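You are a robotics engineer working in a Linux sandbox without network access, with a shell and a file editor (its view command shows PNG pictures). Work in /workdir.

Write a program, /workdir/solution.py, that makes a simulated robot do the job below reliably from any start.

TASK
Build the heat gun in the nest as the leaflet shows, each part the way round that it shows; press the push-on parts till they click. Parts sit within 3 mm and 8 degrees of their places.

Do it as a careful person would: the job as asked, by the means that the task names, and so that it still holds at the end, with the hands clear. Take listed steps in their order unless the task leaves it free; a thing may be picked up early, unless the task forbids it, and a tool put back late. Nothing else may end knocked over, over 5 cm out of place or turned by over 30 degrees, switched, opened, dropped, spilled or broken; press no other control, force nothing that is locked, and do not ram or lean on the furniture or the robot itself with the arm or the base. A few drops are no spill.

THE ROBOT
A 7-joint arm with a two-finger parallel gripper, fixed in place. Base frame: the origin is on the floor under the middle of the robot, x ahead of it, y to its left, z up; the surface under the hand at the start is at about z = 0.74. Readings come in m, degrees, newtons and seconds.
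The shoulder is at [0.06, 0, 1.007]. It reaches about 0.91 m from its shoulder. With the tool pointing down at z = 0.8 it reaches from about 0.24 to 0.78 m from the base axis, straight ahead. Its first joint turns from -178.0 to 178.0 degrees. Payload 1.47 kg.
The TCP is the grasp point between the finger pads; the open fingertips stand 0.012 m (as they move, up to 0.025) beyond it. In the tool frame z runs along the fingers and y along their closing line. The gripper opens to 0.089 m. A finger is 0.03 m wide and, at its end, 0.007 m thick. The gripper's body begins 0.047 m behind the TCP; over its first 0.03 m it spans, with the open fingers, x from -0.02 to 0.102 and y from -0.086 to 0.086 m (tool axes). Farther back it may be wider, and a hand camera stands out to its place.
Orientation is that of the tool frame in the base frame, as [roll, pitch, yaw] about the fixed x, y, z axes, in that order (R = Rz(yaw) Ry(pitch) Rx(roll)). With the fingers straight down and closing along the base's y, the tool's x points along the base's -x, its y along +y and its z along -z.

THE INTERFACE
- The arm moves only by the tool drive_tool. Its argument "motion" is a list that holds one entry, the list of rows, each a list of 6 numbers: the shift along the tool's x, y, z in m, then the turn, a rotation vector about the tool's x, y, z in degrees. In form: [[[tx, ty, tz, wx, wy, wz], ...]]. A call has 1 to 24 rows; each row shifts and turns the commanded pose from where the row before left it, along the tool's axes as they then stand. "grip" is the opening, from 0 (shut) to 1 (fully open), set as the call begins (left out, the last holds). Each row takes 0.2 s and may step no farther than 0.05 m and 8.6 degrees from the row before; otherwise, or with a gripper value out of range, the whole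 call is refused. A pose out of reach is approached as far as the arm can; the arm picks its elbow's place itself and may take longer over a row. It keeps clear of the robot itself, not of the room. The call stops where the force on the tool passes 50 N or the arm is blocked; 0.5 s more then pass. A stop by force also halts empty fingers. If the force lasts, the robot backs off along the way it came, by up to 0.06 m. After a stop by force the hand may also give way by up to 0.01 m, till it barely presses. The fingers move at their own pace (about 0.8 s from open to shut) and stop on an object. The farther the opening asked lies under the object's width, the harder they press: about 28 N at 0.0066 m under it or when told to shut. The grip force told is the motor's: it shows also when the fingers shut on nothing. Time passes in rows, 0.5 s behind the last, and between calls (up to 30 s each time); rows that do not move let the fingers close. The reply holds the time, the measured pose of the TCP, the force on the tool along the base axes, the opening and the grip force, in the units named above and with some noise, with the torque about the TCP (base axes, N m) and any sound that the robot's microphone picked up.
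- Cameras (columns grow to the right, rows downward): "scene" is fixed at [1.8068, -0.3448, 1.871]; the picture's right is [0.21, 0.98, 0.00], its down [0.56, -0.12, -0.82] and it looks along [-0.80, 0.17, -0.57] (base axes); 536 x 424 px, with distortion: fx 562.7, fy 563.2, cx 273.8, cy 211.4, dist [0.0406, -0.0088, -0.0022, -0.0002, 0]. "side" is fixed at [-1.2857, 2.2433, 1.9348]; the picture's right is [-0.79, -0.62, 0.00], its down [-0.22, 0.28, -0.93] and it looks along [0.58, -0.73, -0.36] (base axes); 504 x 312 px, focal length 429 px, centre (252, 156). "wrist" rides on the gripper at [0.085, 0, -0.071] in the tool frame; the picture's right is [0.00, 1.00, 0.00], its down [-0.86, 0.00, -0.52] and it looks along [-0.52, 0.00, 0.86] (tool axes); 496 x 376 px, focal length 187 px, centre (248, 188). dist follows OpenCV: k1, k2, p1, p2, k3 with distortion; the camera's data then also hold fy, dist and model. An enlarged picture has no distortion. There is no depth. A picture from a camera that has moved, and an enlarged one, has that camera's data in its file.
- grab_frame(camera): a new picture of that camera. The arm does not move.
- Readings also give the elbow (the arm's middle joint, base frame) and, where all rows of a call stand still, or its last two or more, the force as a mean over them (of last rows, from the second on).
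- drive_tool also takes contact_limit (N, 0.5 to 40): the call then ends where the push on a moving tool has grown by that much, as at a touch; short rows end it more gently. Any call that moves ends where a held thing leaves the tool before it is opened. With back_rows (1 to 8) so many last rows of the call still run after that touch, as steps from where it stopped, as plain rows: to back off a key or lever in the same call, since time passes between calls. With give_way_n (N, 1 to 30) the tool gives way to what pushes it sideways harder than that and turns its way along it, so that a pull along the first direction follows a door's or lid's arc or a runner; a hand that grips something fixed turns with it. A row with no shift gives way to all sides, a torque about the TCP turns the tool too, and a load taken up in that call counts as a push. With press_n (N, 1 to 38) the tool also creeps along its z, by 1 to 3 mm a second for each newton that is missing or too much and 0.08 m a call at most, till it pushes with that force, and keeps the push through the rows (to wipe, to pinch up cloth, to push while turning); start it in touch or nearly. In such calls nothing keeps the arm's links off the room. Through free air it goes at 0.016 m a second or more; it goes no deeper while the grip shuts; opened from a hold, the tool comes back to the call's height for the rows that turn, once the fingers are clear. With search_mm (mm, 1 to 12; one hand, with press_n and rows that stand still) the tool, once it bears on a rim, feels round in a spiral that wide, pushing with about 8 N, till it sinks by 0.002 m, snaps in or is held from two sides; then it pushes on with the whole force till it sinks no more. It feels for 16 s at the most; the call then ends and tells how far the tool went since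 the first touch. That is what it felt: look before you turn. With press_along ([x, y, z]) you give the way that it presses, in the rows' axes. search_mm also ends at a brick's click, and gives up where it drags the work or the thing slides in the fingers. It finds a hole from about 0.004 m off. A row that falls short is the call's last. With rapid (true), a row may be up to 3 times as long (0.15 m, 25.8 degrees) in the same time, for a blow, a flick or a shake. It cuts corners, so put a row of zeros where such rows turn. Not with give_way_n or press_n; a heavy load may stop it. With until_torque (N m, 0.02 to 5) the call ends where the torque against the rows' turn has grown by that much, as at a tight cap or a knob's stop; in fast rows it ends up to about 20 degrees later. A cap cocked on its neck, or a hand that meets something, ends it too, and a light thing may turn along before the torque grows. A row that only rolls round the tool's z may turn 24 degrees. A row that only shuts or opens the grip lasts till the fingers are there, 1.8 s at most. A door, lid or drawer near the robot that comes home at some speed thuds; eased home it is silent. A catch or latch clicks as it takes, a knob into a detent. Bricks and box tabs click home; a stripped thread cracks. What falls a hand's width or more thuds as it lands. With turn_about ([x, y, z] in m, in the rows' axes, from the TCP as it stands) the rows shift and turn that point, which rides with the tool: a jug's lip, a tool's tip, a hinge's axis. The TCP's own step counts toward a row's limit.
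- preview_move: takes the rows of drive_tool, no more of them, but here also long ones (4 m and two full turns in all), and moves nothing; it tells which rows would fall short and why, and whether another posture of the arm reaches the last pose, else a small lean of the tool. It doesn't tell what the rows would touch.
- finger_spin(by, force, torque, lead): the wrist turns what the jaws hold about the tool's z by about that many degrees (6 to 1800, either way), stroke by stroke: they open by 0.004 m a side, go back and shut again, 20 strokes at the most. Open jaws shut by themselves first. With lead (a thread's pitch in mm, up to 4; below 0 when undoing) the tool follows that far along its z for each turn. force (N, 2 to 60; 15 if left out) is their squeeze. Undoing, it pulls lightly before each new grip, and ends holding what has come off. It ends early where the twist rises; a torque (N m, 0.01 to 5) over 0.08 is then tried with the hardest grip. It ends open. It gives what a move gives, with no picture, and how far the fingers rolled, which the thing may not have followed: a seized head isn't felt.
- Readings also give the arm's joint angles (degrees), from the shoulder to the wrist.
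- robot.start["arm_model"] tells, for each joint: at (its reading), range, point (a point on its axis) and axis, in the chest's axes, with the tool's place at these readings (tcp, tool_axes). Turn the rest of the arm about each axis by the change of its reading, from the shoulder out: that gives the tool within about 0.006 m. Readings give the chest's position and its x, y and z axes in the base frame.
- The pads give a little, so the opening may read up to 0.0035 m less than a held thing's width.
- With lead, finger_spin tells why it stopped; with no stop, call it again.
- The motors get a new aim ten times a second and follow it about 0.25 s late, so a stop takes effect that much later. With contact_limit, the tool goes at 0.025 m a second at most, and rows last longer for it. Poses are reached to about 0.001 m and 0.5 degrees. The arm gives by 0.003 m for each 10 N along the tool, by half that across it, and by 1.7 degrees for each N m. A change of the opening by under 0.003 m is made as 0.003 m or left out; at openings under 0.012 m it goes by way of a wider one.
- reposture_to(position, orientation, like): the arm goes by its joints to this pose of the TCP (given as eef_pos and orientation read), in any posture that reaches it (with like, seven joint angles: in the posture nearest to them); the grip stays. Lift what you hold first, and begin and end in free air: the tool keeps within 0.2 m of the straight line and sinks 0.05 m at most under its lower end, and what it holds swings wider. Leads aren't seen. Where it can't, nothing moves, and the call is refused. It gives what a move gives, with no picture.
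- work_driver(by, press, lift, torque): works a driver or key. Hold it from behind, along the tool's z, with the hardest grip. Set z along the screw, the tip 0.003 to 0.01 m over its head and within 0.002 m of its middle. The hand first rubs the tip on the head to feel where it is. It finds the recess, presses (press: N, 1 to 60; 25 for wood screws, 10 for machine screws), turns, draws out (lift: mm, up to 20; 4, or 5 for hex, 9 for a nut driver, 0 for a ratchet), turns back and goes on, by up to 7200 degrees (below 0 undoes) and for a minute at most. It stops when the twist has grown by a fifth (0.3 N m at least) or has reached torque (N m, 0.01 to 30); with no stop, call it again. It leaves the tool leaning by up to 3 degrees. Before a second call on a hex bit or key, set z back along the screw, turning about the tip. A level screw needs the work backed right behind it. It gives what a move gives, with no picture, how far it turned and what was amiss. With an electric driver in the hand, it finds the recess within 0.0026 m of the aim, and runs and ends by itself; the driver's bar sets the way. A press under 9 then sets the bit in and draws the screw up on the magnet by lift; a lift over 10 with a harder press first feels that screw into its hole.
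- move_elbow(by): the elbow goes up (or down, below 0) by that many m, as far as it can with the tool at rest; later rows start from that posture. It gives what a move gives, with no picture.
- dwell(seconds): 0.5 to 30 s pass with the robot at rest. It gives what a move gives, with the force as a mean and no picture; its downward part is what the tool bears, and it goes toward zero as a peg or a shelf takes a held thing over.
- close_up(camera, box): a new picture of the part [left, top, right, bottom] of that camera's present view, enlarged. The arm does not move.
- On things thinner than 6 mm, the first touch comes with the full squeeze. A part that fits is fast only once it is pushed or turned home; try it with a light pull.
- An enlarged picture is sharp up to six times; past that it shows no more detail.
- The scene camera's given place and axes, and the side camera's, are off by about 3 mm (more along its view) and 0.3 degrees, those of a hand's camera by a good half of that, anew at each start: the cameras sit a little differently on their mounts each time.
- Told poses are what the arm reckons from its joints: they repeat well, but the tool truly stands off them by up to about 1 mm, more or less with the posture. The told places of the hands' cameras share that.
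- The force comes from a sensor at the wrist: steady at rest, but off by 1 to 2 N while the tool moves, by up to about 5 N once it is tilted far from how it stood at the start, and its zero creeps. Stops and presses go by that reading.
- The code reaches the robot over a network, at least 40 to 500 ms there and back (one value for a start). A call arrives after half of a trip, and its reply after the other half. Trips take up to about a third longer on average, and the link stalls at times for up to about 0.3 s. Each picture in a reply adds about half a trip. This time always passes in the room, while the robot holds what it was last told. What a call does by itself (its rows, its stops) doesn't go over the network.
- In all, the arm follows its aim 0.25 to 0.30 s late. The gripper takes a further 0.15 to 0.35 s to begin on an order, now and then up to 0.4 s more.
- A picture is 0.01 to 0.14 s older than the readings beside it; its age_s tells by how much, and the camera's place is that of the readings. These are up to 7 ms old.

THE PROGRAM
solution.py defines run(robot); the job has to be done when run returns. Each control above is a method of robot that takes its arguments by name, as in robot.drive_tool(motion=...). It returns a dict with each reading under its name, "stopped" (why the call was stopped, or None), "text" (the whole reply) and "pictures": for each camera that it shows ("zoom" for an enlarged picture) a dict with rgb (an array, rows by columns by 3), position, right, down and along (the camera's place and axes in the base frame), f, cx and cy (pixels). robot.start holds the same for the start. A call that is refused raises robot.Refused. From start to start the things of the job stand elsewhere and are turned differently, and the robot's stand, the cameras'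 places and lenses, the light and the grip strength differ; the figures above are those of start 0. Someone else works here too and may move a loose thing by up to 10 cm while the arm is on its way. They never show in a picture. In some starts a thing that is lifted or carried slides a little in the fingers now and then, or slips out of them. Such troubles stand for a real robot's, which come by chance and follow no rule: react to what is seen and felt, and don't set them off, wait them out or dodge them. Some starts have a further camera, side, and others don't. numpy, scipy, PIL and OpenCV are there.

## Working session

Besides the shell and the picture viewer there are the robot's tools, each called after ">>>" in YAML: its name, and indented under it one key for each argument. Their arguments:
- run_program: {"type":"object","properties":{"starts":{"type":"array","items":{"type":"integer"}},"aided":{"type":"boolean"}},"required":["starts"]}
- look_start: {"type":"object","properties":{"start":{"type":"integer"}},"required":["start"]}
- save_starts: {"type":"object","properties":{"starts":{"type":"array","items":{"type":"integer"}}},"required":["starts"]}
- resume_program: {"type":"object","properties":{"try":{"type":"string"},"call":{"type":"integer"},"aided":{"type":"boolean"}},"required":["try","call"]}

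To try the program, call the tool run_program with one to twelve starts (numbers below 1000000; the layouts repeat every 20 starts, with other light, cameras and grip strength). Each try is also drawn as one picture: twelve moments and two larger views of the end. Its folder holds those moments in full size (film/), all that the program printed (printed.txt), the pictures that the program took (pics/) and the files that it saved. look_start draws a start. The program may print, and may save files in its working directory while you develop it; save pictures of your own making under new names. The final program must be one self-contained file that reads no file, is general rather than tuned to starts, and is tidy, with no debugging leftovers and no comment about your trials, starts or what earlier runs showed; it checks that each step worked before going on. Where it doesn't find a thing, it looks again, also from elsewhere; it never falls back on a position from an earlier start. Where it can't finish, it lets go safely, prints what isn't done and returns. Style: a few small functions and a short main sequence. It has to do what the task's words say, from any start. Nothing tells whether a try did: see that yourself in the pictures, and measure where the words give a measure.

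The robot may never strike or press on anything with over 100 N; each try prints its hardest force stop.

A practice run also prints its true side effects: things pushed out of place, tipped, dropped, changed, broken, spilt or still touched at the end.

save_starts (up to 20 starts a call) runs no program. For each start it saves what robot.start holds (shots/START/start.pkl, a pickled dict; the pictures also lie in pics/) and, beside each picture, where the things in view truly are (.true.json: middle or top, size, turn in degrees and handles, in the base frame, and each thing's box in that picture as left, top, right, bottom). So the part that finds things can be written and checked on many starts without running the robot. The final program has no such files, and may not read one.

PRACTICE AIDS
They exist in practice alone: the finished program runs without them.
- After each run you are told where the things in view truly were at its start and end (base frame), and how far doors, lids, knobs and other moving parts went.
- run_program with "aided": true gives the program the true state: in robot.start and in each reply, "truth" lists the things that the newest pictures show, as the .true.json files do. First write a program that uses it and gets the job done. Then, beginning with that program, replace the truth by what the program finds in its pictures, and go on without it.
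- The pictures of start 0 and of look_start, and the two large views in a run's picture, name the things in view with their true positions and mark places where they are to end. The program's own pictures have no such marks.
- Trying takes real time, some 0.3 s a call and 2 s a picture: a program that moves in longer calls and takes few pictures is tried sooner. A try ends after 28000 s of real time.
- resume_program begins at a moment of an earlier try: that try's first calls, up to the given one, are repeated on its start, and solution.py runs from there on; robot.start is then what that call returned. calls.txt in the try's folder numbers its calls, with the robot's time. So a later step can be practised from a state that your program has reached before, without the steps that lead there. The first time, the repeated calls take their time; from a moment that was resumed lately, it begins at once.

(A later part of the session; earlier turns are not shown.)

```bash
cd /workdir; wc -l src/*.py dev/*.py; cat src/a_geometry.py src/b_models.py
```

```text
   147 src/a_geometry.py
   203 src/b_models.py
   265 src/c_vision.py
   165 src/d_planning.py
   111 src/e_arm.py
   198 src/f_finding.py
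   297 src/g_building.py
   162 dev/core.py
   111 dev/dbg.py
    31 dev/dv.py
    22 dev/e1.py
    31 dev/e2.py
    19 dev/e3.py
    20 dev/e4.py
    27 dev/e5.py
    15 dev/e6.py
     4 dev/ed.py
  1386 dev/gun.py
    36 dev/gv.py
    34 dev/lib0.py
    74 dev/lib1.py
     3 dev/mk.py
    11 dev/mont.py
    35 dev/pf.py
     9 dev/sheet.py
    12 dev/show.py
    13 dev/t1.py
    17 dev/t10.py
    22 dev/t11.py
    31 dev/t12.py
     7 dev/t13.py
    18 dev/t14.py
    18 dev/t15.py
    14 dev/t2.py
    15 dev/t3.py
    24 dev/t4.py
    35 dev/t5.py
    12 dev/t6.py
    11 dev/t7.py
    18 dev/t8.py
     9 dev/t9.py
     9 dev/tr.py
    16 dev/wx.py
  3717 total
"""Builds the heat gun in its nest, step by step as the leaflet shows.

Things are found by fitting solid models to the edges in the wrist camera's pictures.
Lengths are in mm and angles in degrees; poses are 4x4 matrices in the base frame.
"""
from collections import namedtuple
from functools import lru_cache
from itertools import islice, product

import cv2
import numpy as np
from scipy.optimize import linear_sum_assignment
from scipy.spatial import ConvexHull
from scipy.spatial.transform import Rotation

inv, norm = np.linalg.inv, np.linalg.norm
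X, Y, Z = np.eye(3)


# ---------------------------------------------------------------- geometry

def pose(x=0, y=0, z=0, rx=0, ry=0, rz=0):
    """A pose from a shift and a rotation vector."""
    T = np.eye(4)
    T[:3, :3] = Rotation.from_rotvec([rx, ry, rz], degrees=True).as_matrix()
    T[:3, 3] = x, y, z
    return T


def unpose(T):
    return np.r_[T[:3, 3], Rotation.from_matrix(T[:3, :3]).as_rotvec(degrees=True)]


def apply(T, points):
    return np.asarray(points, float) @ T[:3, :3].T + T[:3, 3]


def unit(v):
    return v / (norm(v, axis=-1, keepdims=True) + 1e-12)


def angle(a, b):
    return np.degrees(np.arctan2(norm(np.cross(a, b)), a @ b))


def bearing(v):
    return np.degrees(np.arctan2(v[1], v[0]))


def wrap(degrees):
    return (degrees + 180) % 360 - 180


def swing(a, b):
    """The least rotation that takes direction a to direction b."""
    axis = np.cross(a, b)
    return pose(0, 0, 0, *unit(axis if norm(axis) > 1e-6 else np.cross(a, [1, 2, 3])) * angle(a, b))


def about(point, T):
    """The motion T, made about a point instead of the origin."""
    return pose(*point) @ T @ pose(*-point)


def grid(xs, ys, zs=(0,)):
    return np.stack(np.meshgrid(xs, ys, zs, indexing="ij"), -1).reshape(-1, 3).astype(float)


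def box(x0, x1, y0, y1, z0, z1, bevel=0):
    """Corners of a box whose top edges are bevelled."""
    top = grid((x0 + bevel, x1 - bevel), (y0 + bevel, y1 - bevel), (z1,))
    return np.r_[grid((x0, x1), (y0, y1), (z0, z1 - bevel)), top]


def prism(outline, z0, z1):
    return np.array([(x, y, z) for x, y in outline for z in (z0, z1)], float)


def bar(section, x0, x1):
    return np.array([(x, y, z) for y, z in section for x in (x0, x1)], float)


def lathe(*profile, sides=32):
    """Points of a round solid about z, from (radius, z) pairs."""
    a = (np.arange(sides) + 0.5) * 2 * np.pi / sides
    return np.concatenate([np.c_[r * np.cos(a), r * np.sin(a), 0 * a + z] for r, z in profile])


def placed(T, *solids):
    return [apply(T, solid) for solid in solids]


def paired(*solids):
    """The solids and their mirror images across y = 0."""
    return [solid * [1, side, 1] for solid in solids for side in (1, -1)]


def hull_planes(hull):
    return np.unique(hull.equations.round(5), axis=0)


def hull_edges(hull, step):
    """Points along a hull's edges, each with the edge's direction and the normals of its two faces."""
    n, edges = hull.equations[:, :3], []
    for i, k in np.argwhere(hull.neighbors > np.arange(len(n))[:, None]):
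        j = hull.neighbors[i, k]
        if n[i] @ n[j] < 0.9999:
            a, b = hull.points[np.delete(hull.simplices[i], k)]
            count = max(1, int(norm(b - a) / step))
            edges += [(a + (b - a) * (m + 0.5) / count, unit(b - a), n[i], n[j]) for m in range(count)]
    return edges


class Shape:
    """A union of convex solids. Those given as `bulk` fill space, but their edges are not looked for."""

    def __init__(self, *solids, bulk=(), step=1.5):
        self.solids = [*solids, *bulk]
        hulls = [ConvexHull(points) for points in self.solids]
        self.faces = [hull_planes(hull) for hull in hulls]
        self.first = np.cumsum([0] + [len(p) for p in self.faces[:-1]])
        self.planes = np.concatenate(self.faces).astype(np.float32)
        self.edges = np.array([e for hull in hulls[:len(solids)] for e in hull_edges(hull, step)])
        self.corners = np.concatenate(self.solids)
        self.centre = np.average([s.mean(0) for s in self.solids], 0, [hull.volume for hull in hulls])
        self.radius = norm(self.corners - self.centre, axis=1).max()

    def hides(self, points, eye):
        """Which points this shape hides from the eye."""
        rays = unit(eye - points)
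        hidden = norm(np.cross(self.centre - points, rays), axis=1) < self.radius
        gap = points[hidden].astype(np.float32) @ self.planes[:, :3].T + self.planes[:, 3] + 0.03
        rate = rays[hidden].astype(np.float32) @ self.planes[:, :3].T + 1e-9
        if len(gap):
            enter = np.maximum.reduceat(np.where(rate < 0, -gap / rate, 0), self.first, axis=1)
            leave = np.minimum.reduceat(np.where(rate > 0, -gap / rate, 1e9), self.first, axis=1)
            hidden[hidden] = (enter < leave).any(axis=1)
        return hidden

    def outline(self, eye):
        """Points and directions of the silhouettes and creases that face the eye."""
        p, t, n1, n2 = self.edges.transpose(1, 0, 2)
        ray = unit(eye - p)
        a, b = (ray * n1).sum(1) > 0, (ray * n2).sum(1) > 0
        sharp = (n1 * n2).sum(1) < 0.87
        keep = ((a != b) | (a & sharp)) & (np.abs((ray * t).sum(1)) < 0.95)
        return p[keep], t[keep]


# ---------------------------------------------------------------- models
# The gun's frame: x runs along the barrel from its rear end, z = 0 is where the halves meet.

HANDLE = pose(96, rz=-15)
NEST_HEIGHT = 54
POCKETS = {"cutout": (0, -43.1, 24, 12), "switch": (-8, -69, 16, 26), "board": (0, -105.9, 26, 32),
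           "capacitor": (0, -135.4, 26, 12), "inlet": (0, -157.3, 24, 17)}
TRIGGER_PIN = pose(9.46, -62)


def finger_tip(gap):
    """How far the fingertips stand beyond the TCP at an opening."""
    return np.sqrt(55 ** 2 - (gap / 2 - 9) ** 2) - 30.1


def finger_solids(gap):
    plate = [(x * side, z) for x, z in [(13, 0), (16, -3), (16, -40)] for side in (1, -1)]
    solids = [box(-15, 15, 0, 2, -38.5, -1.5), np.array([(x, y, z) for x, z in plate for y in (2, 6.95)]),
              box(-8, 8, 6, 13.9, -45, -11.7)]
    links = bar([(1, -48), (7, -38), (15, -38), (40, -62), (40, -75), (1, -75)], -17, 17)
    return paired(*placed(pose(0, gap / 2, finger_tip(gap)), *solids, links))


@lru_cache(maxsize=None)
def finger_shape(gap):
    solids = finger_solids(gap)
    return Shape(*solids[:6], bulk=solids[6:] + [box(-20, 20, -55, 55, -150, -47)])


def nest_shape():
    def post(half, length):
        return bar([(half, -42), (half, -15), (half + 4, -8), (half + 12, -8), (half + 12, -42)], -length / 2, length / 2)

    def cradle(half):
        return *paired(post(half, 18)), box(-9, 9, -half, half, -42, -29.5)
    return Shape(*placed(pose(29), *cradle(29.5)), *placed(pose(139), *cradle(29.5)), apply(pose(rz=90), post(0.5, 36)),
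                 *placed(HANDLE @ pose(y=-159, rz=-90), *cradle(25.5)), box(94, 164.4, -157, -143, -42, -41.9),
                 box(-22, 183.6, -189.7, 54.7, -NEST_HEIGHT, -42, 1.5), step=2.5)


def lower_shape():
    ribs = [(0, 3.1, 21), (10.2, 13.1, 21), (48.5, 51.4, 6), (55, 58.1, 14.3), (84, 87.1, 14.3), (90.65, 93.6, 9),
            (102.7, 111.7, 18.5), (116.8, 120, 17.8)]
    barrel = paired(box(0, 174, 26, 29, -8, 0), box(171, 189, 17.8, 24.3, -1, -0.05), box(138.5, 154.5, 24, 26, -1, 7, 0.7),
                    *[box(x0, x1, r + 1, 27, -4, -0.05) for x0, x1, r in ribs])
    handle = [box(-21, -18, -149, -33, -8, -0.05), box(18, 21, -149, -86.5, -8, -0.05), box(18, 21, -53.5, -24, -8, -0.05),
              box(-25, -18, -168.8, -148.9, -8, 0), box(18, 25, -168.8, -148.9, -8, 0),
              apply(TRIGGER_PIN, lathe((2.35, -13), (2.35, 4), (1, 7), sides=16))]
    for x, y, width, length in POCKETS.values():
        for w, d, turn in (width, length, 0), (width, length, 180), (0.7 * length, width, 90), (0.7 * length, width, -90):
            handle += placed(pose(x, y, rz=turn), box(-w / 2, w / 2, d / 2 + 0.6, d / 2 + 2.6, -16.5, -3, 0.7))
    shell = paired(bar([(26, -8), (29, -8), (23, -23), (20, -20)], 0, 174), bar([(20, -20), (23, -23), (8, -29), (0, -29), (0, -26)], 0, 174),
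                   bar([(18, -1), (24, -1), (17, -17), (13, -13)], 171, 189), bar([(13, -13), (17, -17), (0, -24), (0, -18)], 171, 189))
    grip = [box(-20, 20, -150, -27, -21, -16.5), box(-25, 25, -168.8, -148.9, -29, -16.5), box(-21, -18, -168, -33, -17, -8),
            box(18, 21, -168, -24, -17, -12), box(16, 18, -129, -121, -8, 7), box(-18, -16, -129, -121, -8, 7)]
    return Shape(*barrel, *placed(HANDLE, *handle), bulk=shell + placed(HANDLE, *grip), step=2)


def upper_shape():
    def arch(half, height, radius):
        a = np.linspace(0, np.pi / 2, 6)
        side = np.r_[[(half, 0)], np.c_[half - radius + radius * np.cos(a), height - radius + radius * np.sin(a)]]
        return np.r_[side, side * [-1, 1]]
    vents = [box(19.2 + 6 * i, 21.8 + 6 * i, -11, 11, 28, 29.1) for i in range(6)]
    handle = placed(HANDLE @ pose(rz=-90), bar(arch(21, 21.5, 13), 20, 150), bar([(25, 0), (25, 22), (18, 29), (-18, 29), (-25, 22), (-25, 0)], 148.9, 168.8),
                    box(64.85, 116.8, -3.06, 3.06, 15, 23.4))
    return Shape(bar(arch(29, 29, 21), 0.5, 7), bar(arch(29, 29, 21), 7, 173.6), bar(arch(24, 24, 23.9), 170, 188.5), *handle, *vents,
                 apply(pose(75.2), lathe((3.1, 28), (3.1, 36), (2.1, 37), sides=16)), box(106.2, 162, -6, 6, 28, 29.1), step=2)


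def block(width, length, height, *marks):
    """A bevelled block with marks (x0, x1, y0, y1) on its top."""
    body = box(-width / 2, width / 2, -length / 2, length / 2, 0, height, 1)
    return body, *[box(*mark, height - 1, height + 0.1 + 0.02 * i) for i, mark in enumerate(marks)]


def disc(half, *radii):
    return Shape(lathe((24, -half), (25, 1 - half), (25, half - 1), (24, half)),
                 *[lathe((r, -half - 0.05 * i), (r, half + 0.05 * i)) for i, r in enumerate(radii, 1)])


def rings(z, *radii):
    """Circles that show on a flat face at height z."""
    return [lathe((r, z - 0.05 * i), (r, z + 0.05 * i), sides=32 if r > 8 else 16) for i, r in enumerate(radii, 1)]


class Thing:
    """Something on the table: its shape, its main colour, and its pose once it has been found."""

    def __init__(self, name, colour, shape, rests=None, turns=1):
        self.name, self.colour, self.shape, self.turns = name, colour, shape, turns
        self.rests = rests or [pose(z=-shape.corners[:, 2].min())]
        self.pose, self.origin, self.seat, self.seated, self.clicked = None, None, pose(), False, False

    @property
    def centre(self):
        return apply(self.pose, self.shape.centre)


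ROUND = 24


class Part(Thing):
    """A part of the gun.

    seat: its place in the gun's frame. turns: how many turns about its z look alike (ROUND if all do).
    holds: where the fingers can pinch it. ups: its directions that can point up at rest, the usual one first.
    depth: how far it goes into or onto its seat. push: the way it is pushed on, if it is a push-on part.
    """

    def __init__(self, name, colour, shape, seat, holds, ups, depth, turns=1, push=None, base="lower half", two_faced=False):
        super().__init__(name, colour, shape, [resting(shape, up) for up in ups], turns)
        self.seat, self.holds, self.depth, self.push, self.base = seat, holds, depth, push, base
        self.alike = [pose(rz=360 * i / turns) @ pose(rx=flip) for i in range(turns) for flip in (0, 180)[:1 + two_faced]]


def resting(shape, up):
    """The pose in which a shape comes to rest on z = 0 when put down with this direction up."""
    planes = hull_planes(ConvexHull(shape.corners))
    for _ in range(4):
        rate = planes[:, :3] @ -up
        plane = planes[np.argmax(rate / -(planes[:, :3] @ shape.centre + planes[:, 3]))]
        up = -unit(plane[:3])
    return pose(z=-plane[3]) @ swing(up, Z)


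def hold(width, frame, across, up):
    """A pinch along the frame's y, on faces that span the given ranges of its x and z."""
    return width, frame, grid(np.linspace(*across, 13), (0,), np.linspace(*up, 13))


def block_holds(width, length, height):
    return [hold(width, pose(rz=90), (-length / 2, length / 2), (1, height - 1)),
            hold(length, pose(), (-width / 2, width / 2), (1, height - 1))]


def round_hold(radius, z0, z1):
    return hold(2 * radius, pose(), (0, 0), (z0, z1))


def face_hold(thickness, middle, radius):
    width, frame, patch = hold(thickness, pose(z=middle, rx=90), (-radius, radius), (-radius, radius))
    return width, frame, patch[norm(patch, axis=1) < radius + 0.01]


def gun_parts():
    """The parts, in the leaflet's order."""
    def in_pocket(name, colour, height, *solids, turns=2, ups=(Z, X, Y, -Z)):
        x, y, width, length = POCKETS[name]
        return Part(name, colour, Shape(*solids), HANDLE @ pose(x, y, -16.5), block_holds(width, length, height), ups, 14, turns)

    every_way = Z, X, -X, Y, -Y, -Z
    terminals = [(-2.5, 2.5, y - 1.5, y + 1.5) for y in (-7, 0, 7)]
    fins = [box(4.1 * i - 0.85, 4.1 * i + 0.85, -3, 14, 2, 28.5) for i in range(-2, 3)]
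    blade = [(4.6, 4.5), (7.9, 7.3), (15.9, 7.3), (21.15, -22.6), (12.5, -23.1), (4.6, -22.6)]
    housing_holds = lambda z0, z1: [hold(42, HANDLE @ pose(rz=90), (-112, -88), (z0, z1)), hold(58, pose(), (35, 60), (z0, z1))]
    return [
        Part("lower half", "green", lower_shape(), pose(), housing_holds(-8, 0), [Z], 22, base="nest"),
        Part("heater", "plain", Shape(lathe((20.7, 0), (21.5, 0.8), (21.5, 3.2), (20.7, 4)), lathe((17.45, 4), (17.45, 127.8))),
             pose(112.25, ry=90), [round_hold(17.45, 30, 110)], [X], 22, ROUND),
        Part("vane ring", "blue", disc(4, 20.4, 10.3), pose(98.15, ry=90), [face_hold(8, 0, 24), round_hold(25, -3, 3)],
             [X, Z], 25, ROUND, two_faced=True),
        Part("motor", "plain", Shape(lathe((13.9, 0), (13.9, 6)), lathe((13.9, 6), (13.9, 36.5), (12.7, 37.7)), lathe((4.5, 37), (4.5, 39.4), (3.9, 40)),
                                     lathe((1.57, 38), (1.57, 54), (0.9, 55), sides=16)),
             pose(90, ry=-90), [round_hold(13.9, 1, 36)], [Z, X], 14, ROUND),
        Part("fan wheel", "plain", Shape(lathe((22.5, 0), (22.5, 2)), lathe((22.5, 14.5), (22.5, 16)), *rings(16, 16, 5, 1.9), *rings(0, 1.9),
                                         bulk=[lathe((20, 1), (20, 15))], step=0.45),
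             pose(46.3, ry=-90), [face_hold(16, 8, 22), round_hold(22.2, 0, 16)], [Z, X, -Z], 11.3, ROUND, X, "motor"),
        Part("air grille", "dark", disc(3, 18.7), pose(6.65, ry=90), [face_hold(6, 0, 24), round_hold(25, -2, 2)],
             [X, Z], 25, ROUND, two_faced=True),
        Part("trigger", "red", Shape(prism(blade, 0, 23), lathe((5.75, 0), (5.75, 23)), *rings(23, 2.9), *rings(0, 2.9)), HANDLE @ TRIGGER_PIN @ pose(z=-11.5),
             [hold(30.2, pose(y=-7.8), (8, 16), (0, 23))], every_way, 19),
        in_pocket("switch", "plain", 28, *block(16, 26, 28, (-5.5, 5.5, -10, 10), *terminals)),
        Part("board", "blue", Shape(box(-13, 13, -16, 16, 0, 4, 0.5), box(-9, 9, -14.6, -5.5, 2, 19.4, 1), *fins), HANDLE @ pose(*POCKETS["board"][:2], -16.5),
             [hold(18.1, pose(rz=90), (-3, 14), (4, 28.5))], (Z, X, -X, Y, -Y, -Z), 14),
        in_pocket("cutout", "plain", 28, *block(24, 12, 28, (5, 9, -2.5, 2.5), (-9, -5, -2.5, 2.5))),
        in_pocket("inlet", "plain", 30, *block(24, 17, 30, (4, 8, 2.5, 7.5), (-8, -4, 2.5, 7.5)), prism([(-5, 0), (5, 0), (0, -7)], 29, 30.1), turns=1, ups=every_way),
        in_pocket("capacitor", "yellow", 28, *block(26, 12, 28)),
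        Part("upper half", "green", upper_shape(), pose(), housing_holds(0, 8), [Z], 14, push=-Z),
        Part("heat shield", "dark", Shape(lathe((28.7, 0), (28.7, 17.5), (24.5, 44)), *rings(0, 26.2), *rings(44, 18.35)),
             pose(174, ry=90), [round_hold(28.5, 0, 17.5)], [X, Z, -Z], 67, ROUND, -X, "heater"),
        Part("nozzle", "plain", Shape(lathe((19.8, 0), (19.8, 18), (6, 39.5)), lathe((6, 39.5), (5.7, 54)), *rings(0, 18.7)),
             pose(222, ry=90), [round_hold(19.8, 0, 18)], [X - 0.4 * Z, Z], 19, ROUND, -X, "heater"),
        Part("knob", "red", Shape(lathe((11.05, 0), (11.05, 12.7), (9.7, 14))), pose(75.2, z=29.5), [round_hold(11, 0, 13)],
             [Z, X, -Z], 8, ROUND, -Z, "upper half"),
        Part("grip pad", "dark", Shape(box(-11.5, 11.5, -32, 32, 0, 10.5, 1.5)), HANDLE @ pose(y=-90.8, z=21),
             [hold(23, pose(rz=90), (-16, 16), (0, 9))], [Z, X, -Z], 3, 2, -Z, "upper half"),
    ]


RACK_PLACES = {"heater": pose(-65.7, 39.6, 31.8, ry=90), "vane ring": pose(59.2, -26.2, 34, ry=90),
               "air grille": pose(15.4, -26.2, 34, ry=90), "heat shield": pose(-73.7, -26.5, 37.9, ry=90)}


def fixtures():
    """The leaflet on its stand, the nest and the rack."""
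    sheet = apply(pose(ry=30.5), box(0, 2, -213.3, 213.3, 0, 330))
    stand = np.r_[apply(pose(3), sheet), grid((210,), (-213, 213))]
    cradles = [box(x - 8, x + 8, -50, -2, 0, 20) for x in (15.4, 59.2)] + [box(-72, -30, -50, -2, 0, 24), box(-50, 45, 20, 60, 0, 24)]
    return (Thing("leaflet", "plain", Shape(sheet, bulk=[stand], step=6), [pose()]), Thing("nest", "brown", nest_shape()),
            Thing("rack", "brown", Shape(box(-80.4, 80.4, -64.7, 64.7, 0, 5.5, 1), bulk=cradles, step=2.5)))
```

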